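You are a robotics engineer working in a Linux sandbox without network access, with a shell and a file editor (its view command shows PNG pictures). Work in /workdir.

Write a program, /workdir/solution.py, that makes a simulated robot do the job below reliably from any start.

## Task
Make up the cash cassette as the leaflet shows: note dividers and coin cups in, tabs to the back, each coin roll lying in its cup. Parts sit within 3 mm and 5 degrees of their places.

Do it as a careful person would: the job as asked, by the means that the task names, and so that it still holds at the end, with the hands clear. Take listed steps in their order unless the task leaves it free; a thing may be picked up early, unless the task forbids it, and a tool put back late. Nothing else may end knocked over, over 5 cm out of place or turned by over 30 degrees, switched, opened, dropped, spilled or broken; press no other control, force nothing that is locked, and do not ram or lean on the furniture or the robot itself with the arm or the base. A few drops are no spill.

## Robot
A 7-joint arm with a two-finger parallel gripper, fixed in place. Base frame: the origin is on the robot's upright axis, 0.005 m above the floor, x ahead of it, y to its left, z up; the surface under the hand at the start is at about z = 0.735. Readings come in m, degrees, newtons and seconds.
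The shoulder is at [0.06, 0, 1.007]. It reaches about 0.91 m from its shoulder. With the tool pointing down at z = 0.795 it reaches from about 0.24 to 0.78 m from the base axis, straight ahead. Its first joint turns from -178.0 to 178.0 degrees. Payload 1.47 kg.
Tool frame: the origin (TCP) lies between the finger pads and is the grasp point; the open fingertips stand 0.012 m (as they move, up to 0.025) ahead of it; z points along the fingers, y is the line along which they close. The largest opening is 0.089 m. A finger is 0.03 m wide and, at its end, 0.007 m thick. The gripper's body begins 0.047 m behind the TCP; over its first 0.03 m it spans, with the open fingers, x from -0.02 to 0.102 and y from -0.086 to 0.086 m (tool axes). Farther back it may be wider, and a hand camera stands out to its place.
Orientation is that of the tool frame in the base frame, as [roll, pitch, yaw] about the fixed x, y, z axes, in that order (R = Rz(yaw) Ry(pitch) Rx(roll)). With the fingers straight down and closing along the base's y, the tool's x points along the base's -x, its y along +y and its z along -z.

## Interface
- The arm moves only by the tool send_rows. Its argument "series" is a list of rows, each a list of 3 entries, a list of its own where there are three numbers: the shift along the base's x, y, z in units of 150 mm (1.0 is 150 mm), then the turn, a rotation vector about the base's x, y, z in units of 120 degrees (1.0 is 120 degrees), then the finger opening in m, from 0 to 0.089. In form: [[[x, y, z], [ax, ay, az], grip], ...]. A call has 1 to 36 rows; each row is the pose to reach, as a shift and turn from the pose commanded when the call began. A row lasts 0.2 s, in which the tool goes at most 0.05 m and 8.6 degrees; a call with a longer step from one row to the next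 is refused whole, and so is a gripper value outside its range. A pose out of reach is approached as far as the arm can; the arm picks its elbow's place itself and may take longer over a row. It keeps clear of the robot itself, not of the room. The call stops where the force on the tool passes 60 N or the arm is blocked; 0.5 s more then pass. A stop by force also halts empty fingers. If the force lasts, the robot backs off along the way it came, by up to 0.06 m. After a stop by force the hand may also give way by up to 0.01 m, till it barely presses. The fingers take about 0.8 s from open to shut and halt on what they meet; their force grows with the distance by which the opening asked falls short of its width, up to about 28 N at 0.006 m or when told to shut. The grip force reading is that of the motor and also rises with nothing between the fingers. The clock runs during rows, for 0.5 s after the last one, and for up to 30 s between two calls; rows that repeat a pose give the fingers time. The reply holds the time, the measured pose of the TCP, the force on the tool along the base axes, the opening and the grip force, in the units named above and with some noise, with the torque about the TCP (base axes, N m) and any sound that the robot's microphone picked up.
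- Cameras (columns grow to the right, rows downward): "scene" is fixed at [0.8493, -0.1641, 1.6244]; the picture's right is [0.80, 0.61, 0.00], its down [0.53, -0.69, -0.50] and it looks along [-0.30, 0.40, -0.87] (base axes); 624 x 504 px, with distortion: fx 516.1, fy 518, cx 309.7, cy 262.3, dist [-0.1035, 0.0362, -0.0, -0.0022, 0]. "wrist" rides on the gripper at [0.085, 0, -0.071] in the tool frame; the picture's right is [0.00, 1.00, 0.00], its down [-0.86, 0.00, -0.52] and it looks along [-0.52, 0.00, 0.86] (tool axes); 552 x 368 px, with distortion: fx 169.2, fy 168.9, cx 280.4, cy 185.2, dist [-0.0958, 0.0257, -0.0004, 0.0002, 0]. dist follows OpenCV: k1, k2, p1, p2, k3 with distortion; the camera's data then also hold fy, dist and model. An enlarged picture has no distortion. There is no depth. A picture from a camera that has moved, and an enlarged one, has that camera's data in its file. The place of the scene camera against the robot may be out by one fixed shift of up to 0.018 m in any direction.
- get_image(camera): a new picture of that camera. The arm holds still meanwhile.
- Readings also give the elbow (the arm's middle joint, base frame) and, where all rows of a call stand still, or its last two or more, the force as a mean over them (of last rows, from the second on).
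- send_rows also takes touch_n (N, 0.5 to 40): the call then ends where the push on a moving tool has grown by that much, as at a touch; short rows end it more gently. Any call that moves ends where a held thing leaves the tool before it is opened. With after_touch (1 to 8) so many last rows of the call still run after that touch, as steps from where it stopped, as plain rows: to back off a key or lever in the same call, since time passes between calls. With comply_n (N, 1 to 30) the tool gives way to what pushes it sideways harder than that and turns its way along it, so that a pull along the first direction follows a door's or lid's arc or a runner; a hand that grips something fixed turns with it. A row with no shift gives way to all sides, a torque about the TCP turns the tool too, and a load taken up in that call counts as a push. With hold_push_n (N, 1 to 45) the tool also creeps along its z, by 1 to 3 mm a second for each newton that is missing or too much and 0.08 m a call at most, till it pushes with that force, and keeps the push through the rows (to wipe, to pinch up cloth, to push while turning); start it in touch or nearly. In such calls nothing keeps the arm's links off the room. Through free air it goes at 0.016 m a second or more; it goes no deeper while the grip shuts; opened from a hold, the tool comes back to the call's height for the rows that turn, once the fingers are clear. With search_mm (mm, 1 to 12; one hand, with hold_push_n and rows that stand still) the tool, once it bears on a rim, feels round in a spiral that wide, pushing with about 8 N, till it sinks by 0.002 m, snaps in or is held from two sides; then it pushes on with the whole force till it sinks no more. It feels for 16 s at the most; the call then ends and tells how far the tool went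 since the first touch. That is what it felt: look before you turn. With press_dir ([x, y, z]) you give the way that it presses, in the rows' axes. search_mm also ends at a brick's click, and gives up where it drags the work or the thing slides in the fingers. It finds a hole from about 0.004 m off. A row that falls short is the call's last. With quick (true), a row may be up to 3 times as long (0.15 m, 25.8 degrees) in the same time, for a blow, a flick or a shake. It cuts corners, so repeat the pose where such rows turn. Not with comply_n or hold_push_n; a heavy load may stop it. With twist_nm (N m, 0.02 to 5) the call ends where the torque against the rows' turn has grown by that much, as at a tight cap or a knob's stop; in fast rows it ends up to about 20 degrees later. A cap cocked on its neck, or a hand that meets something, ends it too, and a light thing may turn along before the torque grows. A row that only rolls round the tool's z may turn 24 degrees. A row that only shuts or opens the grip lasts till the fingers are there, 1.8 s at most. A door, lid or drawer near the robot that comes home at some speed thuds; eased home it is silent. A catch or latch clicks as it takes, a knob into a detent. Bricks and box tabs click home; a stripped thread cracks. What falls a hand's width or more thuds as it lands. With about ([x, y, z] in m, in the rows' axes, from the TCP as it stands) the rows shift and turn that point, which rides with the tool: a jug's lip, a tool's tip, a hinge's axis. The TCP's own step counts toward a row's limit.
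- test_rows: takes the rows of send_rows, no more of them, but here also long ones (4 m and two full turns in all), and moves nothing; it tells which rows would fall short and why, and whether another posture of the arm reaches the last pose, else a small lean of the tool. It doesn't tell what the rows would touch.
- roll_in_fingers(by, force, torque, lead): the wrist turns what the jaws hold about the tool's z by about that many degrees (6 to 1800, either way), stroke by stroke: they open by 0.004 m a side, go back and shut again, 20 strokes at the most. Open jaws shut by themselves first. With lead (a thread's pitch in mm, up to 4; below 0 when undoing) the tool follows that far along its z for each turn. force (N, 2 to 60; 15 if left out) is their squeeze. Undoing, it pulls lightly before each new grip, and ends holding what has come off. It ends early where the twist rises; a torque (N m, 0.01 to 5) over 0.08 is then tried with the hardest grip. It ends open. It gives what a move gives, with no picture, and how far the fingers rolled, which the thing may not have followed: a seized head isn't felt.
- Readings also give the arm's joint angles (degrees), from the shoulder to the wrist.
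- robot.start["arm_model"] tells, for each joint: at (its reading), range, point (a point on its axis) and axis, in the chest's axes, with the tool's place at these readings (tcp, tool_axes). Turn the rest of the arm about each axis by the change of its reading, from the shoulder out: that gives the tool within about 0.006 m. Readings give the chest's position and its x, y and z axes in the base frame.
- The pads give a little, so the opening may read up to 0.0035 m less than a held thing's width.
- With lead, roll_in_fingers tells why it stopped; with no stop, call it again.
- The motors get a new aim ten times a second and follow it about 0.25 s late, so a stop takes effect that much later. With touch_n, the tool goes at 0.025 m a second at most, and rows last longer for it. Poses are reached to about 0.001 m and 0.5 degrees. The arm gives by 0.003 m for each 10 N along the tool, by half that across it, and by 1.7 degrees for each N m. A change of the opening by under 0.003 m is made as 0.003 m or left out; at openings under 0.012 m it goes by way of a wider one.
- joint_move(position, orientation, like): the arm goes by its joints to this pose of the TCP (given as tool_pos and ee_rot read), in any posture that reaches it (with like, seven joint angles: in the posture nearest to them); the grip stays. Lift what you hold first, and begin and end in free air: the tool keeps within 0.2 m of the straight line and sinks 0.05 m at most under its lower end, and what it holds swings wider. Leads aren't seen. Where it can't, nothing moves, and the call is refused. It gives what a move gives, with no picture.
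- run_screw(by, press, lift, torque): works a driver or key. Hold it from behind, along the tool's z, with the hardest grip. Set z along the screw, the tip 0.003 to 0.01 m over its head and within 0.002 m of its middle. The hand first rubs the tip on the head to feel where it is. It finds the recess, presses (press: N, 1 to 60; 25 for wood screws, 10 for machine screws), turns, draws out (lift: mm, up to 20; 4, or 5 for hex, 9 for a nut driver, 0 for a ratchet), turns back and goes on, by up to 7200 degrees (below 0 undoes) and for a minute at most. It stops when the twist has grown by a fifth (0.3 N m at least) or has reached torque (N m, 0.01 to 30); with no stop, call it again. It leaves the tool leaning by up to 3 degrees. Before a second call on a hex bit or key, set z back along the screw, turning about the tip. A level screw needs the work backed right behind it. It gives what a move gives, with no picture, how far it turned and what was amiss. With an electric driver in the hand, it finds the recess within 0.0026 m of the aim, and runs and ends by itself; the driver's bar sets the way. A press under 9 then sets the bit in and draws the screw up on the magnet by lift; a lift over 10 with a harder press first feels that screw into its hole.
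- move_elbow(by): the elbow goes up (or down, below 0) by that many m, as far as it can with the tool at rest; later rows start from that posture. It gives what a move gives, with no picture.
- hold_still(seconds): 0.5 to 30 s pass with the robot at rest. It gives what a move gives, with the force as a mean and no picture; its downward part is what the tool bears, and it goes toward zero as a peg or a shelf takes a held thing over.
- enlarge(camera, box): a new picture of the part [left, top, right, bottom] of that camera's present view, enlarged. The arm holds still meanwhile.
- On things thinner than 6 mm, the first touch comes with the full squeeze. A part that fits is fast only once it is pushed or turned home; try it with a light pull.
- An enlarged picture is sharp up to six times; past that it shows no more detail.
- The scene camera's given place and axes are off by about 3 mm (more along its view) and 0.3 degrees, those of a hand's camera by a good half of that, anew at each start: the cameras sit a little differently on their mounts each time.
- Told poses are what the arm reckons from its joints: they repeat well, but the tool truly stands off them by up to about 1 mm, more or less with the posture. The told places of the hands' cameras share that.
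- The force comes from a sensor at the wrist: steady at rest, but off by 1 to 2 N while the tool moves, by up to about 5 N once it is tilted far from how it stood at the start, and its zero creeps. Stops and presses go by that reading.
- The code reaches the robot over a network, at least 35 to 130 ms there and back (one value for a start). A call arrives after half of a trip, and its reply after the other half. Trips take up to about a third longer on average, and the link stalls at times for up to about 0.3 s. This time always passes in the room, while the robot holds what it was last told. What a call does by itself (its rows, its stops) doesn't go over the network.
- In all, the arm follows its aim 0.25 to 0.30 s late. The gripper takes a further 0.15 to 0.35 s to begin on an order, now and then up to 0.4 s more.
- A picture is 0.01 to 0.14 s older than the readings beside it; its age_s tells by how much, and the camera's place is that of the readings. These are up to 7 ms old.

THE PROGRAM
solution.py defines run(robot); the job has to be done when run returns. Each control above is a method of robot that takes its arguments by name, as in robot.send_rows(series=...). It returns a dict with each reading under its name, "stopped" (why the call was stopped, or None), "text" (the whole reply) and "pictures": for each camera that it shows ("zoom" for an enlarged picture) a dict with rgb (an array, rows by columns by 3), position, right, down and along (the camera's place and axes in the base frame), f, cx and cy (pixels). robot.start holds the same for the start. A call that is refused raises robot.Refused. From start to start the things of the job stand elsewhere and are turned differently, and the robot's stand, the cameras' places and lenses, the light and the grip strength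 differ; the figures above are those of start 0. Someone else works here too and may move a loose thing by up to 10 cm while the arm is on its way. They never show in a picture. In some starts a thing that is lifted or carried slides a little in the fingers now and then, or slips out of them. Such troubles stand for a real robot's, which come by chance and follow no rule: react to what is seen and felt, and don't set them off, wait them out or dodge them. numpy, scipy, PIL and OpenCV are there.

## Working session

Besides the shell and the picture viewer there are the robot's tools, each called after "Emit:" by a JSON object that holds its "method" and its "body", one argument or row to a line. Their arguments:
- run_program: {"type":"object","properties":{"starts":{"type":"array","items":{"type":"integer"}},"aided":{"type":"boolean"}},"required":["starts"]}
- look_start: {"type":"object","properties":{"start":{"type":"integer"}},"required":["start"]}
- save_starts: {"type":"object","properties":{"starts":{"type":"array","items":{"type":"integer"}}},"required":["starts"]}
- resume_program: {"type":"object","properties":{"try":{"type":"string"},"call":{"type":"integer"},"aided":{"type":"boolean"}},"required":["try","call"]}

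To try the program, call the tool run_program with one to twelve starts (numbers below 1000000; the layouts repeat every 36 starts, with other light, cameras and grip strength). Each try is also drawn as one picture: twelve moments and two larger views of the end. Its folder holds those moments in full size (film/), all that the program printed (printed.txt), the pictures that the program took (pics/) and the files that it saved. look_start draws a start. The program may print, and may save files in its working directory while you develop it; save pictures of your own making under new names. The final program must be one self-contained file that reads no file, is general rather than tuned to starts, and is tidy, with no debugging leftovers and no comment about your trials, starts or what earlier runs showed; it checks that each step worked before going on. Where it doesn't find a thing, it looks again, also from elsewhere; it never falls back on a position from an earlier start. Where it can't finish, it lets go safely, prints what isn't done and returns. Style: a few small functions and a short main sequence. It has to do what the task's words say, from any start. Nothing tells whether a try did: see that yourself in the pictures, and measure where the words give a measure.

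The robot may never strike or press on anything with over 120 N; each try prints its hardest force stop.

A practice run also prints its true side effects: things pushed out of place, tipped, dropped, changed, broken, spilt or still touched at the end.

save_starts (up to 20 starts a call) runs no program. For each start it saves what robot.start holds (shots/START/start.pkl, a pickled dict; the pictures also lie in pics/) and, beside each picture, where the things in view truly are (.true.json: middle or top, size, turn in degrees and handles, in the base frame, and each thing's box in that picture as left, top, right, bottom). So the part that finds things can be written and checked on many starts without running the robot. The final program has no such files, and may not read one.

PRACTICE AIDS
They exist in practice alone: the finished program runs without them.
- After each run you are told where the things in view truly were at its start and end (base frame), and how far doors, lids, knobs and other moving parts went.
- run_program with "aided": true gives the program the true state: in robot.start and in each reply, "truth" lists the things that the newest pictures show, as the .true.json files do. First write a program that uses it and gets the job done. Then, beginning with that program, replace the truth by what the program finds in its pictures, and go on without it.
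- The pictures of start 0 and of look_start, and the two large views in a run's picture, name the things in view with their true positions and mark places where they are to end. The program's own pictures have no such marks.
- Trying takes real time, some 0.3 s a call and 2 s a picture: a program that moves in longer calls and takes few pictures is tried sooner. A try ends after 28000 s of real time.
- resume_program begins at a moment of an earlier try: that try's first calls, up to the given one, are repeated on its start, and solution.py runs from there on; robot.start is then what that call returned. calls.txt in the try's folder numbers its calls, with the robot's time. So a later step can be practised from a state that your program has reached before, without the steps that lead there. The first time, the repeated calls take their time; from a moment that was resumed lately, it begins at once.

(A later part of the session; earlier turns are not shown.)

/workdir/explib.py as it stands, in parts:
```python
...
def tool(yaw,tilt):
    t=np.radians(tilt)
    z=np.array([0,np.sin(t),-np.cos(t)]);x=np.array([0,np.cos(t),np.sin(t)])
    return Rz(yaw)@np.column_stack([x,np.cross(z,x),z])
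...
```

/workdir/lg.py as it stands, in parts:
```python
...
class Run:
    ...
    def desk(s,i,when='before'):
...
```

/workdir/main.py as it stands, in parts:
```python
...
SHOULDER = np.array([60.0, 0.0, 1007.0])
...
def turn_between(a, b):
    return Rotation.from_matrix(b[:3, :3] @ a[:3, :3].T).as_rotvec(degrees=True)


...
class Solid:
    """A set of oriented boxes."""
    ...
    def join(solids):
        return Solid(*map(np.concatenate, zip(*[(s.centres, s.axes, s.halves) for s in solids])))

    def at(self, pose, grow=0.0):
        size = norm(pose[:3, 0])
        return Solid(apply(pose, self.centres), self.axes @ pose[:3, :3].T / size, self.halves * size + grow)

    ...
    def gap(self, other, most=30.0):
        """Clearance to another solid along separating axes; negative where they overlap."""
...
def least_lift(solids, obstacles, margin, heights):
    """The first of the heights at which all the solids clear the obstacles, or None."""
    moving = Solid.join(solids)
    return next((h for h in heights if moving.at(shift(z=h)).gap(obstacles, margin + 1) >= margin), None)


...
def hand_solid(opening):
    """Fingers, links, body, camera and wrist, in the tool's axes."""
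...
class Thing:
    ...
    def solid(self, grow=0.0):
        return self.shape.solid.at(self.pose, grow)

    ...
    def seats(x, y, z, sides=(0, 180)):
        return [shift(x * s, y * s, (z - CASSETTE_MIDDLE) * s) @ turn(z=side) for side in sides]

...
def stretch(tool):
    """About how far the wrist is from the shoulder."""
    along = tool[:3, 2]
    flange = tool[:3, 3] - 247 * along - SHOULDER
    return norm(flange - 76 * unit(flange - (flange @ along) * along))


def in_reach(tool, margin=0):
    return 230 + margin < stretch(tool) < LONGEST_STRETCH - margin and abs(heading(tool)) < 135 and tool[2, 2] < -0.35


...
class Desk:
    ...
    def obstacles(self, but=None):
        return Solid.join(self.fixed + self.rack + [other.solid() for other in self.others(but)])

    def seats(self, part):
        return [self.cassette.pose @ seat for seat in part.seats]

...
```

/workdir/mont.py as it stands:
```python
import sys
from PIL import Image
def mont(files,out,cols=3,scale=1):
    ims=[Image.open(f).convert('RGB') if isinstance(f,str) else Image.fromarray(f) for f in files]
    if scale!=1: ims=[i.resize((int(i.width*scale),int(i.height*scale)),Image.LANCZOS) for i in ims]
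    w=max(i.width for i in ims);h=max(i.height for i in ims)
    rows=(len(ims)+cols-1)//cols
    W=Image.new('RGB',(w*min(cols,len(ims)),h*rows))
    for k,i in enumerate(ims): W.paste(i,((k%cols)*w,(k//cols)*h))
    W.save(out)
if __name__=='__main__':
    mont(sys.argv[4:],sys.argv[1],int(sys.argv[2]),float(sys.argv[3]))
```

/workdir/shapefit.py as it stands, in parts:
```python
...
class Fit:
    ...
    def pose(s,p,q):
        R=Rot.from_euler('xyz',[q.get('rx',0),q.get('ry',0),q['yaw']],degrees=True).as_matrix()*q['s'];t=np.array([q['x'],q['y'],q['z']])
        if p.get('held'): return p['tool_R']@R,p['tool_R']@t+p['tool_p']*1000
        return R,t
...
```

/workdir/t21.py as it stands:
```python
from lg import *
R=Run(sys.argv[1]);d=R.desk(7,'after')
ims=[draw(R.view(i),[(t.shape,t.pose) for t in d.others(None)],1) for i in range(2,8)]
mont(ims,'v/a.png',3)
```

Emit:
{"method": "run_program", "body": {
  "starts": [108,109,110,111,112,113,114,115,116,117],
  "aided": false
}}

```text
start 108: the program ran to its end; ended at 854 s after 522 calls; force stops 0; side effects: none; picture: runs/021_start108/film.png
truly, at the start (base frame, m): cash cassette middle [0.585, 0.375, 0.764], turned -45.0 degrees; two euro coin cup middle [0.427, 0.608, 0.759], turned -37.0 degrees; two euro coin roll middle [0.415, 0.252, 0.748], turned -34.0 degrees; one euro coin cup middle [0.684, 0.108, 0.759], turned -47.0 degrees; one euro coin roll middle [0.528, 0.136, 0.747], turned -56.0 degrees; fifty cent coin cup middle [0.866, 0.174, 0.759], turned -48.0 degrees; fifty cent coin roll middle [0.291, 0.386, 0.748], turned -42.0 degrees; twenty cent coin cup middle [0.242, 0.557, 0.759], turned -48.0 degrees; twenty cent coin roll middle [0.504, 0.211, 0.747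], turned -46.0 degrees; ten cent coin cup middle [0.37, 0.651, 0.759], turned -43.0 degrees; ten cent coin roll middle [0.602, 0.119, 0.745], turned -43.0 degrees; five cent coin cup middle [0.257, 0.437, 0.759], turned -50.0 degrees; five cent coin roll middle [0.379, 0.329, 0.746], turned -37.0 degrees; two cent coin cup middle [0.787, 0.211, 0.759], turned -42.0 degrees; two cent coin roll middle [0.463, 0.227, 0.745], turned -43.0 degrees; one cent coin cup middle [0.738, 0.037, 0.759], turned -44.0 degrees
truly, at the end (base frame, m): cash cassette middle [0.585, 0.375, 0.764], turned -45.0 degrees; two euro coin cup middle [0.431, 0.477, 0.766], turned -45.0 degrees; two euro coin roll middle [0.431, 0.477, 0.759], turned -44.0 degrees; one euro coin cup middle [0.469, 0.44, 0.766], turned -44.0 degrees; one euro coin roll middle [0.468, 0.441, 0.757], turned -45.0 degrees; fifty cent coin cup middle [0.505, 0.405, 0.766], turned -45.0 degrees; fifty cent coin roll middle [0.505, 0.404, 0.758], turned -45.0 degrees; twenty cent coin cup middle [0.541, 0.368, 0.766], turned -45.0 degrees; twenty cent coin roll middle [0.542, 0.368, 0.757], turned -44.0 degrees; ten cent coin cup middle [0.578, 0.332, 0.766], turned -45.0 degrees; ten cent coin roll middle [0.578, 0.332, 0.756], turned -45.0 degrees; five cent coin cup middle [0.615, 0.295, 0.766], turned -45.0 degrees; five cent coin roll middle [0.615, 0.296, 0.757], turned -46.0 degrees; two cent coin cup middle [0.653, 0.259, 0.766], turned -44.0 degrees; two cent coin roll middle [0.652, 0.259, 0.755], turned -45.0 degrees; one cent coin cup middle [0.689, 0.223, 0.766], turned -45.0 degrees

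start 109: the program ran to its end; ended at 844 s after 506 calls; force stops 0; side effects: none; picture: runs/021_start109/film.png
truly, at the start (base frame, m): cash cassette middle [0.591, 0.381, 0.771], turned -41.0 degrees; two euro coin cup middle [0.404, 0.581, 0.767], turned -42.0 degrees; two euro coin roll middle [0.4, 0.24, 0.756], turned -36.0 degrees; one euro coin cup middle [0.703, 0.113, 0.767], turned -45.0 degrees; one euro coin roll middle [0.546, 0.123, 0.754], turned -24.0 degrees; fifty cent coin cup middle [0.851, 0.159, 0.767], turned -43.0 degrees; fifty cent coin roll middle [0.312, 0.363, 0.755], turned -42.0 degrees; twenty cent coin cup middle [0.194, 0.513, 0.767], turned -47.0 degrees; twenty cent coin roll middle [0.52, 0.208, 0.754], turned -40.0 degrees; ten cent coin cup middle [0.293, 0.629, 0.767], turned -55.0 degrees; ten cent coin roll middle [0.615, 0.119, 0.753], turned -48.0 degrees; five cent coin cup middle [0.299, 0.485, 0.767], turned -56.0 degrees; five cent coin roll middle [0.368, 0.304, 0.753], turned -46.0 degrees; two cent coin cup middle [0.816, 0.225, 0.767], turned -37.0 degrees; two cent coin roll middle [0.469, 0.228, 0.752], turned -49.0 degrees; one cent coin cup middle [0.718, 0.019, 0.767], turned -52.0 degrees
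truly, at the end (base frame, m): cash cassette middle [0.591, 0.381, 0.771], turned -41.0 degrees; two euro coin cup middle [0.427, 0.476, 0.773], turned -41.0 degrees; two euro coin roll middle [0.429, 0.477, 0.766], turned -41.0 degrees; one euro coin cup middle [0.467, 0.442, 0.773], turned -41.0 degrees; one euro coin roll middle [0.466, 0.443, 0.765], turned 138.0 degrees; fifty cent coin cup middle [0.507, 0.407, 0.773], turned -41.0 degrees; fifty cent coin roll middle [0.508, 0.406, 0.765], turned -42.0 degrees; twenty cent coin cup middle [0.547, 0.371, 0.773], turned -41.0 degrees; twenty cent coin roll middle [0.548, 0.371, 0.764], turned -41.0 degrees; ten cent coin cup middle [0.587, 0.337, 0.773], turned -41.0 degrees; ten cent coin roll middle [0.586, 0.336, 0.763], turned -42.0 degrees; five cent coin cup middle [0.626, 0.301, 0.773], turned -41.0 degrees; five cent coin roll middle [0.626, 0.301, 0.764], turned -42.0 degrees; two cent coin cup middle [0.667, 0.267, 0.773], turned -41.0 degrees; two cent coin roll middle [0.667, 0.267, 0.763], turned -42.0 degrees; one cent coin cup middle [0.707, 0.232, 0.773], turned -41.0 degrees

start 110: the program ran to its end; ended at 963 s after 550 calls; force stops 0; side effects: none; picture: runs/021_start110/film.png
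truly, at the start (base frame, m): cash cassette middle [0.517, 0.468, 0.766], turned -34.0 degrees; two euro coin cup middle [0.318, 0.662, 0.762], turned -41.0 degrees; two euro coin roll middle [0.403, 0.335, 0.751], turned -34.0 degrees; one euro coin cup middle [0.659, 0.206, 0.762], turned -42.0 degrees; one euro coin roll middle [0.483, 0.191, 0.749], turned -40.0 degrees; fifty cent coin cup middle [0.815, 0.317, 0.762], turned -39.0 degrees; fifty cent coin roll middle [0.232, 0.422, 0.75], turned -42.0 degrees; twenty cent coin cup middle [0.095, 0.528, 0.762], turned -52.0 degrees; twenty cent coin roll middle [0.477, 0.281, 0.749], turned -40.0 degrees; ten cent coin cup middle [0.175, 0.686, 0.762], turned -57.0 degrees; ten cent coin roll middle [0.568, 0.209, 0.748], turned -49.0 degrees; five cent coin cup middle [0.228, 0.548, 0.762], turned -29.0 degrees; five cent coin roll middle [0.337, 0.353, 0.748], turned -26.0 degrees; two cent coin cup middle [0.737, 0.326, 0.762], turned -33.0 degrees; two cent coin roll middle [0.42, 0.285, 0.747], turned -33.0 degrees; one cent coin cup middle [0.721, 0.167, 0.762], turned -35.0 degrees
truly, at the end (base frame, m): cash cassette middle [0.517, 0.468, 0.766], turned -34.0 degrees; two euro coin cup middle [0.345, 0.54, 0.768], turned -34.0 degrees; two euro coin roll middle [0.346, 0.543, 0.761], turned -34.0 degrees; one euro coin cup middle [0.388, 0.512, 0.768], turned -34.0 degrees; one euro coin roll middle [0.388, 0.51, 0.76], turned -35.0 degrees; fifty cent coin cup middle [0.432, 0.482, 0.768], turned -34.0 degrees; fifty cent coin roll middle [0.431, 0.481, 0.761], turned -35.0 degrees; twenty cent coin cup middle [0.475, 0.454, 0.768], turned -34.0 degrees; twenty cent coin roll middle [0.477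, 0.453, 0.759], turned -34.0 degrees; ten cent coin cup middle [0.519, 0.423, 0.768], turned -34.0 degrees; ten cent coin roll middle [0.518, 0.424, 0.758], turned -33.0 degrees; five cent coin cup middle [0.562, 0.395, 0.768], turned -34.0 degrees; five cent coin roll middle [0.563, 0.394, 0.759], turned -35.0 degrees; two cent coin cup middle [0.606, 0.366, 0.768], turned -34.0 degrees; two cent coin roll middle [0.606, 0.365, 0.758], turned -34.0 degrees; one cent coin cup middle [0.649, 0.336, 0.768], turned -34.0 degrees

start 111: the program ran to its end; ended at 863 s after 511 calls; force stops 0; side effects: none; picture: runs/021_start111/film.png
truly, at the start (base frame, m): cash cassette middle [0.576, 0.336, 0.775], turned -47.0 degrees; two euro coin cup middle [0.436, 0.584, 0.771], turned -42.0 degrees; two euro coin roll middle [0.414, 0.237, 0.759], turned -44.0 degrees; one euro coin cup middle [0.64, 0.019, 0.771], turned -53.0 degrees; one euro coin roll middle [0.538, 0.079, 0.758], turned -47.0 degrees; fifty cent coin cup middle [0.864, 0.107, 0.771], turned -60.0 degrees; fifty cent coin roll middle [0.298, 0.352, 0.758], turned -62.0 degrees; twenty cent coin cup middle [0.199, 0.509, 0.771], turned -55.0 degrees; twenty cent coin roll middle [0.497, 0.147, 0.757], turned -65.0 degrees; ten cent coin cup middle [0.367, 0.646, 0.771], turned -60.0 degrees; ten cent coin roll middle [0.579, 0.061, 0.756], turned -43.0 degrees; five cent coin cup middle [0.303, 0.484, 0.771], turned -30.0 degrees; five cent coin roll middle [0.368, 0.267, 0.757], turned -36.0 degrees; two cent coin cup middle [0.777, 0.151, 0.771], turned -44.0 degrees; two cent coin roll middle [0.436, 0.193, 0.755], turned -55.0 degrees; one cent coin cup middle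 [0.753, -0.001, 0.771], turned -56.0 degrees
truly, at the end (base frame, m): cash cassette middle [0.576, 0.336, 0.775], turned -47.0 degrees; two euro coin cup middle [0.419, 0.449, 0.777], turned -47.0 degrees; two euro coin roll middle [0.419, 0.449, 0.77], turned -47.0 degrees; one euro coin cup middle [0.456, 0.409, 0.777], turned -47.0 degrees; one euro coin roll middle [0.455, 0.41, 0.769], turned -48.0 degrees; fifty cent coin cup middle [0.494, 0.369, 0.777], turned -47.0 degrees; fifty cent coin roll middle [0.492, 0.372, 0.769], turned -47.0 degrees; twenty cent coin cup middle [0.529, 0.33, 0.777], turned -47.0 degrees; twenty cent coin roll middle [0.529, 0.33, 0.768], turned -47.0 degrees; ten cent coin cup middle [0.568, 0.291, 0.777], turned -47.0 degrees; ten cent coin roll middle [0.566, 0.291, 0.767], turned -48.0 degrees; five cent coin cup middle [0.604, 0.252, 0.777], turned -47.0 degrees; five cent coin roll middle [0.604, 0.252, 0.767], turned -49.0 degrees; two cent coin cup middle [0.641, 0.212, 0.777], turned -47.0 degrees; two cent coin roll middle [0.641, 0.21, 0.766], turned -47.0 degrees; one cent coin cup middle [0.678, 0.173, 0.777], turned -47.0 degrees

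start 112: the program ran to its end; ended at 938 s after 524 calls; force stops 0; side effects: none; picture: runs/021_start112/film.png
truly, at the start (base frame, m): cash cassette middle [0.602, 0.313, 0.759], turned -41.0 degrees; two euro coin cup middle [0.477, 0.556, 0.756], turned -42.0 degrees; two euro coin roll middle [0.434, 0.215, 0.745], turned -50.0 degrees; one euro coin cup middle [0.624, -0.034, 0.756], turned -59.0 degrees; one euro coin roll middle [0.538, 0.059, 0.744], turned -41.0 degrees; fifty cent coin cup middle [0.892, 0.198, 0.756], turned -79.0 degrees; fifty cent coin roll middle [0.314, 0.325, 0.745], turned -53.0 degrees; twenty cent coin cup middle [0.226, 0.488, 0.756], turned -60.0 degrees; twenty cent coin roll middle [0.503, 0.094, 0.744], turned -50.0 degrees; ten cent coin cup middle [0.339, 0.576, 0.756], turned -29.0 degrees; ten cent coin roll middle [0.572, 0.023, 0.742], turned -57.0 degrees; five cent coin cup middle [0.325, 0.43, 0.756], turned -37.0 degrees; five cent coin roll middle [0.396, 0.259, 0.743], turned -57.0 degrees; two cent coin cup middle [0.812, 0.09, 0.756], turned -62.0 degrees; two cent coin roll middle [0.447, 0.165, 0.742], turned -59.0 degrees; one cent coin cup middle [0.737, -0.036, 0.756], turned -56.0 degrees
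truly, at the end (base frame, m): cash cassette middle [0.602, 0.313, 0.759], turned -41.0 degrees; two euro coin cup middle [0.452, 0.397, 0.761], turned -41.0 degrees; two euro coin roll middle [0.451, 0.397, 0.755], turned -40.0 degrees; one euro coin cup middle [0.489, 0.366, 0.761], turned -40.0 degrees; one euro coin roll middle [0.488, 0.366, 0.754], turned -40.0 degrees; fifty cent coin cup middle [0.526, 0.334, 0.761], turned -41.0 degrees; fifty cent coin roll middle [0.526, 0.334, 0.754], turned -40.0 degrees; twenty cent coin cup middle [0.563, 0.304, 0.761], turned -41.0 degrees; twenty cent coin roll middle [0.563, 0.303, 0.754], turned -42.0 degrees; ten cent coin cup middle [0.599, 0.272, 0.761], turned -40.0 degrees; ten cent coin roll middle [0.599, 0.271, 0.752], turned -53.0 degrees; five cent coin cup middle [0.636, 0.24, 0.761], turned -40.0 degrees; five cent coin roll middle [0.635, 0.239, 0.753], turned -61.0 degrees; two cent coin cup middle [0.673, 0.209, 0.761], turned -40.0 degrees; two cent coin roll middle [0.671, 0.211, 0.752], turned -40.0 degrees; one cent coin cup middle [0.71, 0.178, 0.761], turned -41.0 degrees

start 113: the program ran to its end; ended at 903 s after 527 calls; force stops 0; side effects: none; picture: runs/021_start113/film.png
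truly, at the start (base frame, m): cash cassette middle [0.612, 0.371, 0.764], turned -48.0 degrees; two euro coin cup middle [0.453, 0.574, 0.76], turned -37.0 degrees; two euro coin roll middle [0.409, 0.208, 0.75], turned -53.0 degrees; one euro coin cup middle [0.707, 0.071, 0.76], turned -34.0 degrees; one euro coin roll middle [0.613, 0.144, 0.749], turned -63.0 degrees; fifty cent coin cup middle [0.853, 0.111, 0.76], turned -56.0 degrees; fifty cent coin roll middle [0.353, 0.38, 0.749], turned -41.0 degrees; twenty cent coin cup middle [0.233, 0.49, 0.76], turned -71.0 degrees; twenty cent coin roll middle [0.549, 0.168, 0.748], turned -49.0 degrees; ten cent coin cup middle [0.352, 0.607, 0.76], turned -59.0 degrees; ten cent coin roll middle [0.591, 0.023, 0.747], turned -16.0 degrees; five cent coin cup middle [0.33, 0.44, 0.76], turned -55.0 degrees; five cent coin roll middle [0.468, 0.273, 0.748], turned -59.0 degrees; two cent coin cup middle [0.797, 0.184, 0.76], turned -23.0 degrees; two cent coin roll middle [0.533, 0.238, 0.747], turned -50.0 degrees; one cent coin cup middle [0.761, -0.004, 0.76], turned -45.0 degrees
truly, at the end (base frame, m): cash cassette middle [0.614, 0.372, 0.764], turned -48.0 degrees; two euro coin cup middle [0.478, 0.473, 0.766], turned -48.0 degrees; two euro coin roll middle [0.478, 0.472, 0.76], turned -48.0 degrees; one euro coin cup middle [0.509, 0.438, 0.766], turned -48.0 degrees; one euro coin roll middle [0.51, 0.438, 0.759], turned -48.0 degrees; fifty cent coin cup middle [0.542, 0.403, 0.766], turned -48.0 degrees; fifty cent coin roll middle [0.541, 0.405, 0.759], turned -48.0 degrees; twenty cent coin cup middle [0.573, 0.367, 0.766], turned -48.0 degrees; twenty cent coin roll middle [0.575, 0.367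, 0.758], turned -48.0 degrees; ten cent coin cup middle [0.605, 0.333, 0.766], turned -48.0 degrees; ten cent coin roll middle [0.604, 0.332, 0.757], turned -48.0 degrees; five cent coin cup middle [0.637, 0.297, 0.766], turned -48.0 degrees; five cent coin roll middle [0.637, 0.297, 0.757], turned -48.0 degrees; two cent coin cup middle [0.669, 0.262, 0.766], turned -48.0 degrees; two cent coin roll middle [0.669, 0.263, 0.756], turned -47.0 degrees; one cent coin cup middle [0.701, 0.228, 0.766], turned -48.0 degrees

start 114: the program ran to its end; ended at 796 s after 498 calls; force stops 0; side effects: none; picture: runs/021_start114/film.png
truly, at the start (base frame, m): cash cassette middle [0.589, 0.358, 0.771], turned -42.0 degrees; two euro coin cup middle [0.412, 0.546, 0.767], turned -46.0 degrees; two euro coin roll middle [0.407, 0.223, 0.757], turned -52.0 degrees; one euro coin cup middle [0.694, 0.05, 0.767], turned -47.0 degrees; one euro coin roll middle [0.524, 0.061, 0.756], turned -37.0 degrees; fifty cent coin cup middle [0.845, 0.064, 0.767], turned -44.0 degrees; fifty cent coin roll middle [0.298, 0.333, 0.756], turned -58.0 degrees; twenty cent coin cup middle [0.277, 0.551, 0.767], turned -56.0 degrees; twenty cent coin roll middle [0.515, 0.139, 0.755], turned -66.0 degrees; ten cent coin cup middle [0.491, 0.684, 0.767], turned -56.0 degrees; ten cent coin roll middle [0.584, 0.045, 0.754], turned -33.0 degrees; five cent coin cup middle [0.269, 0.41, 0.767], turned -60.0 degrees; five cent coin roll middle [0.383, 0.274, 0.755], turned -59.0 degrees; two cent coin cup middle [0.796, 0.162, 0.767], turned -46.0 degrees; two cent coin roll middle [0.476, 0.18, 0.754], turned -35.0 degrees; one cent coin cup middle [0.741,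 -0.001, 0.767], turned -57.0 degrees
truly, at the end (base frame, m): cash cassette middle [0.588, 0.358, 0.771], turned -42.0 degrees; two euro coin cup middle [0.444, 0.444, 0.773], turned -42.0 degrees; two euro coin roll middle [0.444, 0.444, 0.767], turned -41.0 degrees; one euro coin cup middle [0.479, 0.412, 0.773], turned -42.0 degrees; one euro coin roll middle [0.48, 0.412, 0.765], turned 138.0 degrees; fifty cent coin cup middle [0.514, 0.381, 0.773], turned -42.0 degrees; fifty cent coin roll middle [0.515, 0.38, 0.766], turned -43.0 degrees; twenty cent coin cup middle [0.55, 0.349, 0.773], turned -42.0 degrees; twenty cent coin roll middle [0.55, 0.349, 0.765], turned -42.0 degrees; ten cent coin cup middle [0.584, 0.318, 0.773], turned -42.0 degrees; ten cent coin roll middle [0.583, 0.32, 0.764], turned 138.0 degrees; five cent coin cup middle [0.619, 0.286, 0.773], turned -42.0 degrees; five cent coin roll middle [0.619, 0.287, 0.765], turned -42.0 degrees; two cent coin cup middle [0.654, 0.255, 0.773], turned -42.0 degrees; two cent coin roll middle [0.654, 0.255, 0.763], turned -42.0 degrees; one cent coin cup middle [0.689, 0.223, 0.773], turned -42.0 degrees

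start 115: the program ran to its end; ended at 830 s after 504 calls; force stops 0; side effects: none; picture: runs/021_start115/film.png
truly, at the start (base frame, m): cash cassette middle [0.48, 0.482, 0.777], turned -33.0 degrees; two euro coin cup middle [0.277, 0.665, 0.773], turned -29.0 degrees; two euro coin roll middle [0.362, 0.338, 0.761], turned -37.0 degrees; one euro coin cup middle [0.649, 0.251, 0.773], turned -36.0 degrees; one euro coin roll middle [0.49, 0.228, 0.76], turned -49.0 degrees; fifty cent coin cup middle [0.812, 0.358, 0.773], turned -27.0 degrees; fifty cent coin roll middle [0.2, 0.427, 0.76], turned -33.0 degrees; twenty cent coin cup middle [0.086, 0.548, 0.773], turned -45.0 degrees; twenty cent coin roll middle [0.444, 0.27, 0.759], turned -42.0 degrees; ten cent coin cup middle [0.227, 0.722, 0.773], turned -37.0 degrees; ten cent coin roll middle [0.537, 0.183, 0.758], turned -32.0 degrees; five cent coin cup middle [0.201, 0.552, 0.773], turned -31.0 degrees; five cent coin roll middle [0.318, 0.37, 0.759], turned -39.0 degrees; two cent coin cup middle [0.723, 0.361, 0.773], turned -32.0 degrees; two cent coin roll middle [0.397, 0.299, 0.757], turned -29.0 degrees; one cent coin cup middle [0.715, 0.188, 0.773], turned -36.0 degrees
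truly, at the end (base frame, m): cash cassette middle [0.48, 0.482, 0.777], turned -33.0 degrees; two euro coin cup middle [0.3, 0.556, 0.779], turned -33.0 degrees; two euro coin roll middle [0.299, 0.555, 0.772], turned -33.0 degrees; one euro coin cup middle [0.345, 0.526, 0.779], turned -33.0 degrees; one euro coin roll middle [0.344, 0.527, 0.77], turned -33.0 degrees; fifty cent coin cup middle [0.391, 0.496, 0.779], turned -33.0 degrees; fifty cent coin roll middle [0.391, 0.496, 0.771], turned -33.0 degrees; twenty cent coin cup middle [0.437, 0.466, 0.779], turned -33.0 degrees; twenty cent coin roll middle [0.436, 0.466, 0.77], turned -33.0 degrees; ten cent coin cup middle [0.482, 0.436, 0.779], turned -33.0 degrees; ten cent coin roll middle [0.482, 0.436, 0.769], turned -33.0 degrees; five cent coin cup middle [0.528, 0.406, 0.779], turned -33.0 degrees; five cent coin roll middle [0.529, 0.405, 0.77], turned -34.0 degrees; two cent coin cup middle [0.573, 0.376, 0.779], turned -33.0 degrees; two cent coin roll middle [0.572, 0.376, 0.768], turned -33.0 degrees; one cent coin cup middle [0.62, 0.346, 0.779], turned -33.0 degrees

start 116: the program ran to its end; ended at 856 s after 514 calls; force stops 0; side effects: none; picture: runs/021_start116/film.png
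truly, at the start (base frame, m): cash cassette middle [0.626, 0.28, 0.77], turned -52.0 degrees; two euro coin cup middle [0.507, 0.524, 0.766], turned -63.0 degrees; two euro coin roll middle [0.481, 0.223, 0.756], turned -74.0 degrees; one euro coin cup middle [0.67, -0.01, 0.766], turned -58.0 degrees; one euro coin roll middle [0.55, 0.043, 0.755], turned -35.0 degrees; fifty cent coin cup middle [0.859, 0.013, 0.766], turned -52.0 degrees; fifty cent coin roll middle [0.329, 0.329, 0.755], turned -61.0 degrees; twenty cent coin cup middle [0.299, 0.511, 0.766], turned -81.0 degrees; twenty cent coin roll middle [0.542, 0.113, 0.754], turned -55.0 degrees; ten cent coin cup middle [0.448, 0.633, 0.766], turned -83.0 degrees; ten cent coin roll middle [0.581, -0.004, 0.753], turned -61.0 degrees; five cent coin cup middle [0.319, 0.396, 0.766], turned -58.0 degrees; five cent coin roll middle [0.406, 0.229, 0.754], turned -53.0 degrees; two cent coin cup middle [0.838, 0.089, 0.766], turned -68.0 degrees; two cent coin roll middle [0.476, 0.13, 0.752], turned -57.0 degrees; one cent coin cup middle [0.68, -0.113, 0.766], turned -41.0 degrees
truly, at the end (base frame, m): cash cassette middle [0.626, 0.28, 0.77], turned -52.0 degrees; two euro coin cup middle [0.493, 0.397, 0.772], turned -52.0 degrees; two euro coin roll middle [0.492, 0.397, 0.765], turned -52.0 degrees; one euro coin cup middle [0.524, 0.358, 0.772], turned -52.0 degrees; one euro coin roll middle [0.525, 0.358, 0.764], turned 127.0 degrees; fifty cent coin cup middle [0.554, 0.319, 0.772], turned -52.0 degrees; fifty cent coin roll middle [0.553, 0.32, 0.765], turned -52.0 degrees; twenty cent coin cup middle [0.584, 0.279, 0.772], turned -52.0 degrees; twenty cent coin roll middle [0.584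, 0.28, 0.764], turned -53.0 degrees; ten cent coin cup middle [0.614, 0.24, 0.772], turned -52.0 degrees; ten cent coin roll middle [0.615, 0.24, 0.763], turned -53.0 degrees; five cent coin cup middle [0.644, 0.201, 0.772], turned -52.0 degrees; five cent coin roll middle [0.644, 0.201, 0.763], turned -53.0 degrees; two cent coin cup middle [0.674, 0.162, 0.772], turned -52.0 degrees; two cent coin roll middle [0.675, 0.163, 0.763], turned -51.0 degrees; one cent coin cup middle [0.704, 0.122, 0.772], turned -52.0 degrees

start 117: the program ran to its end; ended at 764 s after 475 calls; force stops 0; side effects: none; picture: runs/021_start117/film.png
truly, at the start (base frame, m): cash cassette middle [0.554, 0.389, 0.777], turned -43.0 degrees; two euro coin cup middle [0.377, 0.6, 0.773], turned -38.0 degrees; two euro coin roll middle [0.415, 0.287, 0.761], turned -60.0 degrees; one euro coin cup middle [0.625, 0.071, 0.773], turned -35.0 degrees; one euro coin roll middle [0.509, 0.146, 0.76], turned -42.0 degrees; fifty cent coin cup middle [0.862, 0.215, 0.773], turned -43.0 degrees; fifty cent coin roll middle [0.275, 0.402, 0.76], turned -41.0 degrees; twenty cent coin cup middle [0.187, 0.553, 0.773], turned -46.0 degrees; twenty cent coin roll middle [0.474, 0.193, 0.759], turned -49.0 degrees; ten cent coin cup middle [0.316, 0.705, 0.773], turned -26.0 degrees; ten cent coin roll middle [0.579, 0.113, 0.758], turned -39.0 degrees; five cent coin cup middle [0.225, 0.468, 0.773], turned -61.0 degrees; five cent coin roll middle [0.363, 0.335, 0.759], turned -38.0 degrees; two cent coin cup middle [0.772, 0.215, 0.773], turned -41.0 degrees; two cent coin roll middle [0.433, 0.228, 0.757], turned -46.0 degrees; one cent coin cup middle [0.728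, 0.056, 0.773], turned -55.0 degrees
truly, at the end (base frame, m): cash cassette middle [0.554, 0.389, 0.777], turned -43.0 degrees; two euro coin cup middle [0.39, 0.492, 0.779], turned -43.0 degrees; two euro coin roll middle [0.39, 0.492, 0.772], turned -43.0 degrees; one euro coin cup middle [0.43, 0.455, 0.779], turned -43.0 degrees; one euro coin roll middle [0.429, 0.454, 0.771], turned -42.0 degrees; fifty cent coin cup middle [0.469, 0.418, 0.779], turned -43.0 degrees; fifty cent coin roll middle [0.47, 0.417, 0.771], turned -43.0 degrees; twenty cent coin cup middle [0.508, 0.381, 0.779], turned -43.0 degrees; twenty cent coin roll middle [0.509, 0.381, 0.77], turned -43.0 degrees; ten cent coin cup middle [0.548, 0.344, 0.779], turned -43.0 degrees; ten cent coin roll middle [0.549, 0.343, 0.769], turned -44.0 degrees; five cent coin cup middle [0.588, 0.306, 0.779], turned -43.0 degrees; five cent coin roll middle [0.588, 0.305, 0.77], turned -43.0 degrees; two cent coin cup middle [0.628, 0.269, 0.779], turned -43.0 degrees; two cent coin roll middle [0.626, 0.27, 0.768], turned -40.0 degrees; one cent coin cup middle [0.668, 0.232, 0.779], turned -43.0 degrees
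```

```bash
cd /workdir && export OMP_NUM_THREADS=1 && python3 sm.py 021 300; for s in 110 111 112; do grep -B3 INCUP runs/021_start$s/printed.txt | grep -o "PIC [0-9]*\|INCUP.*\]" | tr '\n' ' ' | sed 's/INCUP//g; s/ roll True//g; s/  */ /g; s/PIC /p/g'; echo; done
```

```text
##### 021_start108
  5 cent cup | p64 hover 0.04/-0.09 [-0.5 0.5 0. -0. -0. -0.3]; p64 hover 0.21/-0.18 [ 9.8 -0.5 -0. 0. 0. 1. ]; MOVED
  2 cent cup | [#275]SLIP; STOP
  20 cent roll | p110 unsure note cassette 0.63/1.00; [0.3 0.5]
  10 cent roll | p115 unsure note cassette 0.64/1.00; [0. -0.3]
  The cassette is made up.
  END cpu 91 clock 854.2
##### 021_start109
  note divider 3 False [-316.1 28.2 -3.6 -0.6 0.5 -1.7] | THERE IS NO ROOM TO GRASP 
  1 euro cup | p31 held 0.53/0.86 [ 0. 0.4 0.6 -0.3 -0. -0.2]; p31 held 0.86/0.99 [ 0.1 -0.8 -5.9 0.5 0. -0.3]; T107
  10 cent cup | p51 lost track 1 euro roll 0.53/0.87
  20 cent roll | p91 hover 0.11/-0.03 [-0. 1.5 0. 0. -0. 0.5]; p91 hover 0.20/-0.12 [ 9.8 -1.4 -0. -0. 0. -0.5]; MOVED; [-4.3 0.3]; T371; [1.2 0.3]
  10 cent roll | [#388]SLIP; STOP; p106 unsure note cassette 0.64/1.00; [0.5 -0.9]
  1 cent roll | p122 hover 0.68/0.74 [-0. 4.9 0. -0. -0. 0. ]; [0.8 -1.3]
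  note divider 3 False [-315.1 28.6 -2.9 -0.4 0.5 -1.6] | THERE IS NO ROOM TO GRASP 
  Not done: note divider 3
  END cpu 62 clock 844.0
##### 021_start110
  2 euro cup | [#99]SLIP; STOP; T122
  10 cent roll | p104 unsure note cassette 0.57/1.00; [1. -2.]; T426; [0. -0.7]
  5 cent roll | p110 unsure note cassette 0.63/1.00; [1.5 0. ]
  2 cent roll | p117 unsure note cassette 0.62/1.00; [1. -1.]
  1 cent roll | p121 hover 0.73/0.90 [-0.1 5.9 0. -0. -0. 0. ]; [4.8 -1.7]; T503; [1. -0.7]
  2 euro roll | [0.8 -2.9]; T515; [1.2 2.6]; T523; [1.5 -2.1]; T531; [-0.2 1.6]
  The cassette is made up.
  END cpu 62 clock 962.8
##### 021_start111
  50 cent cup | p40 hover 0.08/-0.15 [ 0.5 0. -0. -0. 0. -0.6]; p40 hover 0.12/-0.11 [-6.4 -3.8 -0. -0. 0. -1.7]; MOVED
  The cassette is made up.
  END cpu 64 clock 862.6
##### 021_start112
  The cassette is made up.
  END cpu 54 clock 938.1
##### 021_start113
  2 euro cup | p28 hover 0.10/-0.03 [ 0.3 0.4 -0. -0. 0. 0.2]; p28 hover 0.11/-0.04 [-11.9 0.8 -0. -0. 0. 2.4]; MOVED
  The cassette is made up.
  END cpu 64 clock 902.9
##### 021_start114
  note divider 1 | T33; T34; SHORT 47.8; T38; T39; SHORT 21.5; T43; T44; SHORT 6.6
  10 cent cup | p53(-293,176,14 n0.01)>U30/30 c1
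  2 euro roll | p84 hover 0.60/0.22 [ 12.9 -3.4 -0. -0. 0. -24.2]; [0.5 0.3]
  The cassette is made up.
  END cpu 55 clock 795.9
##### 021_start115
  note divider 1 | p10 hover 0.57/0.90 [ 0.5 -0. 0. 0. 0.3 -0. ]
  note divider 2 | p16 hover 0.51/0.82 [ 0.5 -0. 0. 0. 0.4 -0. ]
  2 euro roll | p79 unsure note cassette 0.63/1.00; [0.5 -0.9]
  1 euro roll | [4.3 0.2]; T334; p86 hover 0.74/0.63 [ 0.1 -2.7 -0. -0. -0. 0. ]; [-1. -0.1]
  50 cent roll | p90 unsure note cassette 0.63/1.00; p91 hover 0.71/0.66 [ 0.2 -2.7 -0. -0. -0. 0. ]; [-0.2 -0.1]
  10 cent roll | p101 hover 0.68/0.64 [-0.4 -3. -0. -0. 0. -0.2]; [0.2 -0.7]
  2 cent roll | p112 unsure note cassette 0.63/1.00; [6.8 -0.4]; T451; [-1.5 -1.1]
  The cassette is made up.
  END cpu 67 clock 830.4
##### 021_start116
  2 euro cup | p28 hover 0.05/-0.20 [-0.8 -0.9 -0. -0. 0. -2.1]; p28 hover 0.08/-0.17 [10.5 -1.3 -0. 0. -0.1 8.2]; MOVED
  The cassette is made up.
  END cpu 60 clock 856.4
##### 021_start117
  2 euro roll | p77 unsure note cassette 0.63/1.00; [0.5 0.2]
  The cassette is made up.
  END cpu 59 clock 763.6
 2 euro [ 4.5 -0.4] 2 euro [ 1. -0.4] 1 euro [ 0.7 -1.7] 50 cent [ 1. -0.7] 20 cent [ 4.2 -2.2] 20 cent [0.7 0.8] 10 cent [ 1. -2.] 10 cent [ 0. -0.7] p111 5 cent [1.5 0. ] p118 2 cent [ 1. -1.] p123 1 cent [ 4.8 -1.7] p124 1 cent [ 1. -0.7] p125 2 euro [ 0.8 -2.9] p126 2 euro [1.2 2.6] p127 2 euro [ 1.5 -2.1] p128 2 euro [-0.2 1.6] p129 1 euro [ 0.5 -1.5] p130 50 cent [ 0.5 -0.7] p131 20 cent [0.8 0.8] p132 10 cent [ 0. -0.7] p133 5 cent [1.2 0. ] p134 2 cent [ 1.5 -1.2] p135 1 cent [ 1. -1.] 
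 2 euro [-0. -0.6] 1 euro [-1.2 -0.8] 50 cent [-4.5 -1.1] 50 cent [-2. 0.2] 20 cent [-0.2 -2.6] 20 cent [1.5 2.4] 20 cent [-0. -1.1] p106 10 cent [ 0. -1.6] 5 cent [ 0. -0.] p118 2 cent [ 1.5 -1.5] p123 1 cent [ 0.5 -0.5] p124 2 euro [ 0. -0.6] p125 1 euro [-1.3 -0.8] p126 50 cent [-2. -0.1] p127 20 cent [ 0. -1.1] p128 10 cent [ 0.2 -1.6] p129 5 cent [-0.2 -0. ] p130 2 cent [ 1.5 -1.5] p131 1 cent [ 0.2 -0.3] 
 2 euro [4.2 0.7] 2 euro [-0.8 -1.3] 1 euro [-4.2 0.3] 1 euro [-0.8 -0.7] 50 cent [ 0.5 -0.2] 20 cent [ 0.7 -0.5] 10 cent [-5. -0.5] 10 cent [ 0.5 -0.8] p106 5 cent [-4.7 -0. ] p107 5 cent [ 1. -1.8] p112 2 cent [-1. 0.2] p117 1 cent [-3.8 -0. ] p118 1 cent [-1.5 -0.8] p119 2 euro [-0.5 -1.3] p120 1 euro [-0.8 -1. ] p121 50 cent [ 0.5 -0.2] p122 20 cent [ 0.5 -0.5] p123 10 cent [ 0.5 -1. ] p124 5 cent [ 1. -1.8] p125 2 cent [-1. -0.] p126 1 cent [-1.3 -0.8] 
```

```bash
cd /workdir && export OMP_NUM_THREADS=1 && python3 t21.py 021_start109; grep -n "note \|EXAMINE\|DESK\|tumbled" runs/021_start109/printed.txt | cut -c1-150 | head -50
```

```text
24:      note note divider 1 0.83/0.68 [422.7  30.9  40.5  -0.    0.  178.3]  
25:      note note divider 2 0.67/0.81 [ 417.2 -177.3   40.5   -0.    -0.   177.4]  UNSURE
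26:      note note divider 3 0.67/0.79 [420.9 -73.   40.5  -0.    0.  177.4]  UNSURE
27:      note 2 euro cup 0.80/0.78 [-270.5   26.2   15.5    0.    -0.    -1.2]  
28:      note 1 euro cup 0.80/0.97 [-285.4 -114.4   15.5   -0.     0.   -14.2]  
29:      note 50 cent cup 0.75/0.90 [344.    4.3  15.5   0.   -0.   -1.2]  UNSURE
30:      note 20 cent cup 0.81/0.94 [-383.5 -162.2   15.5    0.     0.    -5.9]  
31:      note 10 cent cup 0.86/0.95 [-385.8  -10.    15.5    0.     0.   -13.2]  
32:      note 5 cent cup 0.82/0.92 [ 262.8 -128.    15.5    0.    -0.    -3.7]  
33:      note 2 cent cup 0.74/0.76 [274.7  30.3  15.5   0.   -0.    4.4]  UNSURE
34:      note 1 cent cup 0.76/0.73 [ 335.1 -189.    15.5    0.    -0.   -11.3]  
35:      note 50 cent roll 0.77/0.74 [-195.9 -197.4   12.8    0.     0.   179.4]  
36:      note 20 cent roll 0.64/0.88 [  62.2 -177.4   11.7    0.    -0.  -178.7]  UNSURE
37:      note 5 cent roll 0.71/0.80 [-115.3 -204.8   11.2   -0.    -0.   176.5]  UNSURE
38:      note 2 cent roll 0.66/0.83 [   9.8 -196.3    9.9   -0.    -0.   171.8]  UNSURE
39:      note 1 cent roll 0.77/0.78 [-154.2 -208.7    8.7   -0.    -0.   176.9]  
40:      note 10 cent roll 0.67/0.77 [ 192.1 -181.8   10.5   -0.    -0.   172.5]  UNSURE
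41:      note 1 euro roll 0.64/0.90 [ 137.1 -223.8   12.2    0.    -0.  -163.1]  UNSURE
42:      note 2 euro roll 0.68/0.72 [ -46.2 -232.    13.6    0.    -0.  -175.1]  UNSURE
43:DESK 1.0381180175734843 743.4813834768745 [-0.7  1.4  3.2] [41.4 40.9 39. ] 0.2322971 missing []
44:==  note divider 1 20.7
45:  EXAMINE note divider 1 [ 417.2 -177.3   40.5   -0.    -0.   177.4]
52:      track note divider 2 0.72/0.85 [ 0.2 -0.4 -0.  -0.   0.   1. ] 
54:      note note divider 1 0.92/0.85 [-0.  -0.4 -1.8 -0.9 -0.3  1.1]  
55:  PLAN note divider 1 at [ 417.2 -177.    38.7] up [0.0, -0.02, 1.0] to [-105.9   60.2   42.6] up [0 0 1] tilt [31. 30.] tcp [ 0.   4.8 36.1] z [-0
77:      note cassette 0.92/1.00 [ 0.1  0.1 -0.1  0.  -0.  -0.1]  
85:  EXAMINE note divider 1 [-105.9   60.2   42.6    0.     0.   180. ]
95:      note note divider 1 0.81/0.94 [-1.5  0.2 -0.6 -1.1 -1.4 -0.1]  
96:RESULT note divider 1 True [-1.2  0.5 -0.5 -1.1 -1.4  0. ]
97:==  note divider 2 90.0
98:  EXAMINE note divider 2 [420.8 -72.6  40.4  -0.   -0.  178.4]
105:      track note divider 3 0.66/0.79 [-0.8 -0.6 -0.1 -0.   0.   0.2] 
106:      note note divider 2 0.88/0.81 [ 0.6  0.3 -1.7 -0.6  0.3 -0. ]  
107:  PLAN note divider 2 at [420.2 -72.9  38.7] up [-0.01, -0.01, 1.0] to [ 1.1 59.5 42.4] up [0 0 1] tilt [31. 30.] tcp [ 0.   4.8 36.1] z [-0.0, -0
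129:      note cassette 0.81/1.00 [ 0.   0.9 -0.1  0.  -0.   0. ]  
137:  EXAMINE note divider 2 [  1.1  59.5  42.4  -0.   -0.  180. ]
147:      note note divider 2 0.82/0.95 [-0.3 -0.6 -0.9 -1.1  0.7  0.2]  
148:RESULT note divider 2 True [-0.2  0.3 -0.8 -1.1  0.7  0.2]
149:==  note divider 3 126.9
150:  EXAMINE note divider 3 [423.5  31.5  40.4  -0.   -0.  178.5]
159:      note note divider 3 0.89/0.78 [-0.  -0.1 -1.7 -0.6  0.5 -0.2]  
160:note divider 3: there is no room to grasp it
161:RESULT note divider 3 False [-316.1   28.2   -3.6   -0.6    0.5   -1.7]
163:  EXAMINE 2 euro cup [-270.5   26.2   15.5    0.    -0.    -1.2]
173:      note 2 euro cup 0.93/0.89 [-0.2  0.1 -1.9  0.3  0.4 -0.1]  
197:      note cassette 0.78/1.00 [-0.4 -0.2 -0.1  0.  -0.  -0.1]  
204:  EXAMINE 2 euro cup [-184.9  -37.4   21.5    0.    -0.    -0. ]
215:      note 2 euro cup 0.91/0.96 [-1.   0.4 -1.6  0.4  0.1 -0.2]  
218:  EXAMINE 1 euro cup [ 264.5 -127.9   15.5    0.     0.    -3.6]
227:      note 1 euro cup 0.85/0.95 [-1.1  0.3 -1.7  0.3 -0.8 -0.2]  
```

View /workdir/v/a.png

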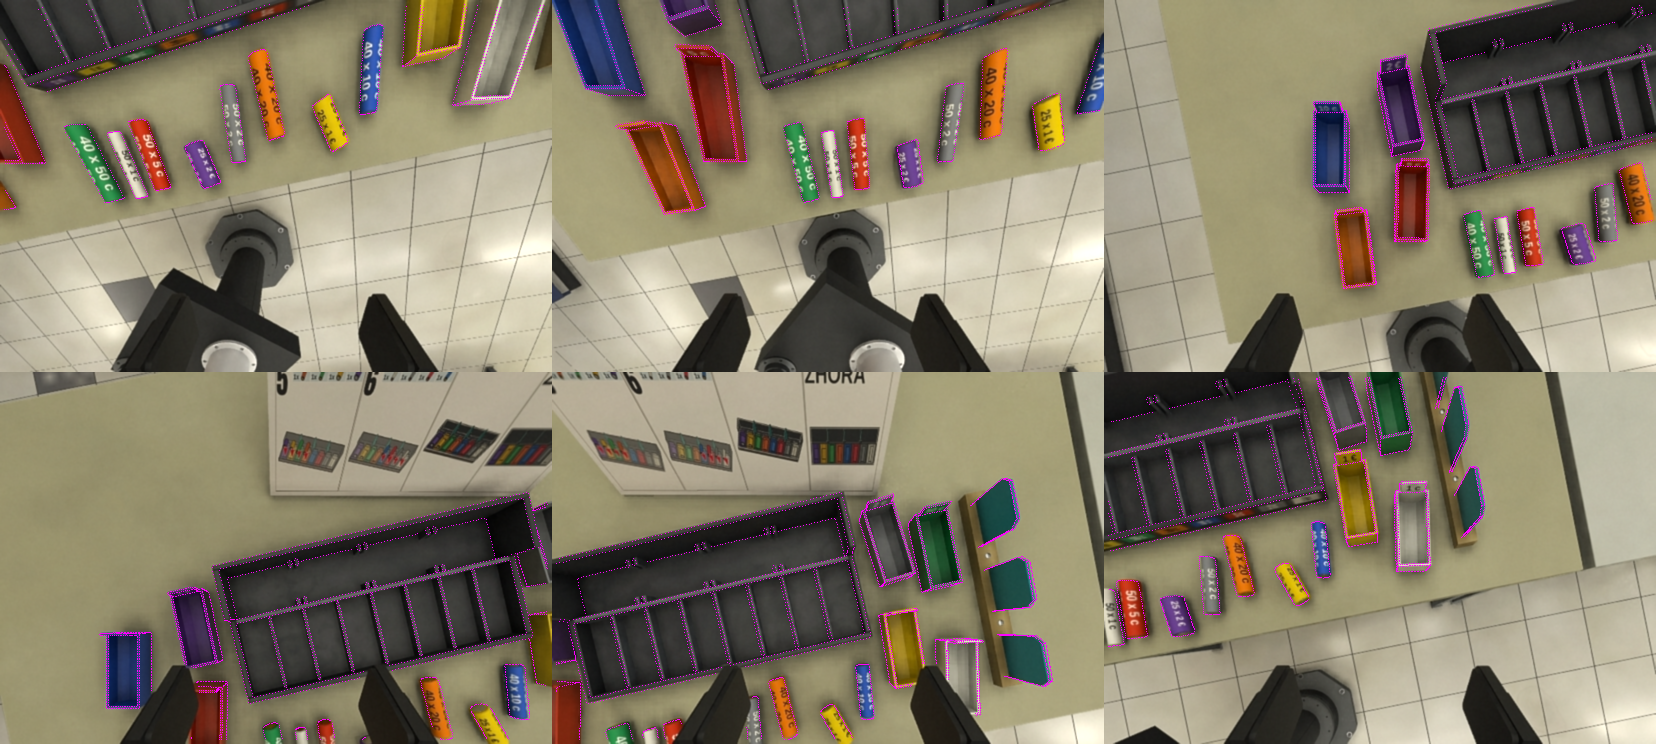

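```bash
cd /workdir && export OMP_NUM_THREADS=1 && cat > t24.py <<'EOF'
from lg import *
R=Run('021_start109');i=[k for k,e in enumerate(R.L) if e['part']=='note divider 3'][1]
d=R.desk(i,'after');p=d.dividers[2];print(p.pose[:3,3],norm((p.pose[:3,3]-SHOULDER)[:2]))
oth=d.obstacles(but=p)
for g in p.grasps:
    t=p.pose@g.tool
    if stretch(t)<660 and t[2,2]<-.2:
        seat=min(d.seats(p),key=lambda s:norm(turn_between(s,p.pose)))
        print(f'tilt {np.degrees(np.arccos(-t[2,2])):.0f} tcp {g.tool[:3,3]} cost {g.cost:.1f} stretch {stretch(t):.0f} room {hand_solid(16).at(t).gap(Solid.join([oth,p.solid()]),6):.1f} goal reach {in_reach(seat@g.tool)} lift',least_lift([hand_solid(12.5).at(seat@g.tool)],oth,1,np.arange(.5,20)))
EOF
python3 t24.py; cat kin.py | head -60; ls shots | wc -l; python3 -c "
import json,glob
f=sorted(glob.glob('shots/1/*'))+sorted(glob.glob('shots/1/*/*'));print(f)
"
```

```text
[929.9 126.9 782.2] 879.1431356185507
tilt 53 tcp [ 0.  27.4 34.4] cost 2.3 stretch 656 room 5.9 goal reach True lift 0.5
tilt 59 tcp [ 0.  20.8 33.4] cost 2.3 stretch 655 room 5.9 goal reach True lift 0.5
tilt 59 tcp [ 0.  28.8 33.4] cost 2.7 stretch 649 room 5.9 goal reach True lift 0.5
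tilt 67 tcp [ 0.  14.4 31.7] cost 2.4 stretch 655 room 5.9 goal reach True lift 0.5
tilt 67 tcp [ 0.  22.4 31.7] cost 2.8 stretch 650 room 5.9 goal reach True lift 0.5
tilt 67 tcp [ 0.  30.4 31.7] cost 3.2 stretch 644 room 5.9 goal reach True lift 0.5
tilt 76 tcp [-0.  35.2  2.6] cost 6.0 stretch 647 room -45.2 goal reach False lift None
tilt 76 tcp [-0.  35.2 16.6] cost 6.7 stretch 644 room -31.2 goal reach False lift None
tilt 76 tcp [ -0.   35.2 -11.4] cost 6.7 stretch 651 room -40.1 goal reach False lift None
tilt 61 tcp [-0.  36.1  4.8] cost 5.0 stretch 648 room -30.8 goal reach False lift None
tilt 61 tcp [-0.  36.1 18.8] cost 5.7 stretch 646 room -27.1 goal reach False lift None
tilt 61 tcp [-0.  36.1 -9.2] cost 5.7 stretch 651 room -35.5 goal reach False lift None
tilt 53 tcp [-0.  35.8  7.1] cost 5.5 stretch 654 room -25.3 goal reach False lift None
tilt 53 tcp [-0.  35.8 21.1] cost 6.2 stretch 652 room -11.3 goal reach False lift 10.5
tilt 53 tcp [-0.  35.8 -6.9] cost 6.2 stretch 656 room -30.7 goal reach False lift None
tilt 61 tcp [ 0.  36.1  4.8] cost 9.0 stretch 648 room 1.7 goal reach True lift 3.5
tilt 61 tcp [ 0.  36.1 -9.2] cost 9.7 stretch 651 room -8.6 goal reach True lift 17.5
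tilt 61 tcp [ 0.  36.1 18.8] cost 9.7 stretch 646 room 5.9 goal reach True lift 0.5
tilt 76 tcp [ 0.  35.2  2.6] cost 8.0 stretch 647 room -36.5 goal reach False lift None
tilt 76 tcp [  0.   35.2 -11.4] cost 8.7 stretch 651 room -40.1 goal reach False lift None
tilt 76 tcp [ 0.  35.2 16.6] cost 8.7 stretch 644 room -23.7 goal reach False lift 12.5
from lg import *
import dev,re
m=dev.start(0)['arm_model'];AT=np.array(m['at']);RG=np.array(m['range']);PT=np.array(m['point'])*1000+[0,0,1007];AX=unit(np.array(m['axis']))
T0=shift(*np.array(m['tcp'])*1000+[0,0,1007]);T0[:3,:3]=Rotation.from_matrix(np.array(m['tool_axes']).T).as_matrix()
def fk(q):
    R=np.eye(3);t=np.zeros(3);ax=[];pt=[];Rs=Rotation.from_rotvec(AX*(q-AT)[:,None],degrees=True).as_matrix()
    for k in range(7):
        ax.append(R@AX[k]);pt.append(R@PT[k]+t)
        t=t+R@(PT[k]-Rs[k]@PT[k]);R=R@Rs[k]
    T=np.eye(4);T[:3,:3]=R;T[:3,3]=t;T=T@T0
    ax=np.array(ax);J=np.r_[np.cross(ax,T[:3,3]-np.array(pt)).T/1000,ax.T]
    return T,J
def ik(q,G,W=np.ones(7),n=12):
    q=np.array(q,float)
    for _ in range(n):
        T,J=fk(q);e=np.r_[(G-T)[:3,3]/1000,np.radians(turn_between(T,G))]
        if norm(e)<2e-4: break
        d=np.degrees(W*(J.T@np.linalg.solve(J*W@J.T+1e-5*np.eye(6),e)));d*=min(1,10/abs(d).max())
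        q=np.clip(q+d,RG[:,0],RG[:,1])
    return q,norm(e)<3e-3
if __name__=='__main__':
    r=Run('008_start45');Q={}
    for l in open(r.dir+'/printed.txt'):
        x=re.match(r'\s+#(\d+) .* q=\[(.*?)\]',l)
        if x: Q[int(x[1])]=np.array(x[2].split(),float)
    for a,b in zip(r.L[:18],r.L[1:]):
        q=Q[a['call']-1]
        for p in between(a['aim'],b['aim'],20): q,ok=ik(q,p)
        print(b['call'],q.round(),Q[b['call']-1],ok)
36
['shots/1/pics', 'shots/1/start.pkl', 'shots/1/pics/000_scene.json', 'shots/1/pics/000_scene.png', 'shots/1/pics/000_scene.true.json', 'shots/1/pics/000_wrist.json', 'shots/1/pics/000_wrist.png', 'shots/1/pics/000_wrist.true.json']
```

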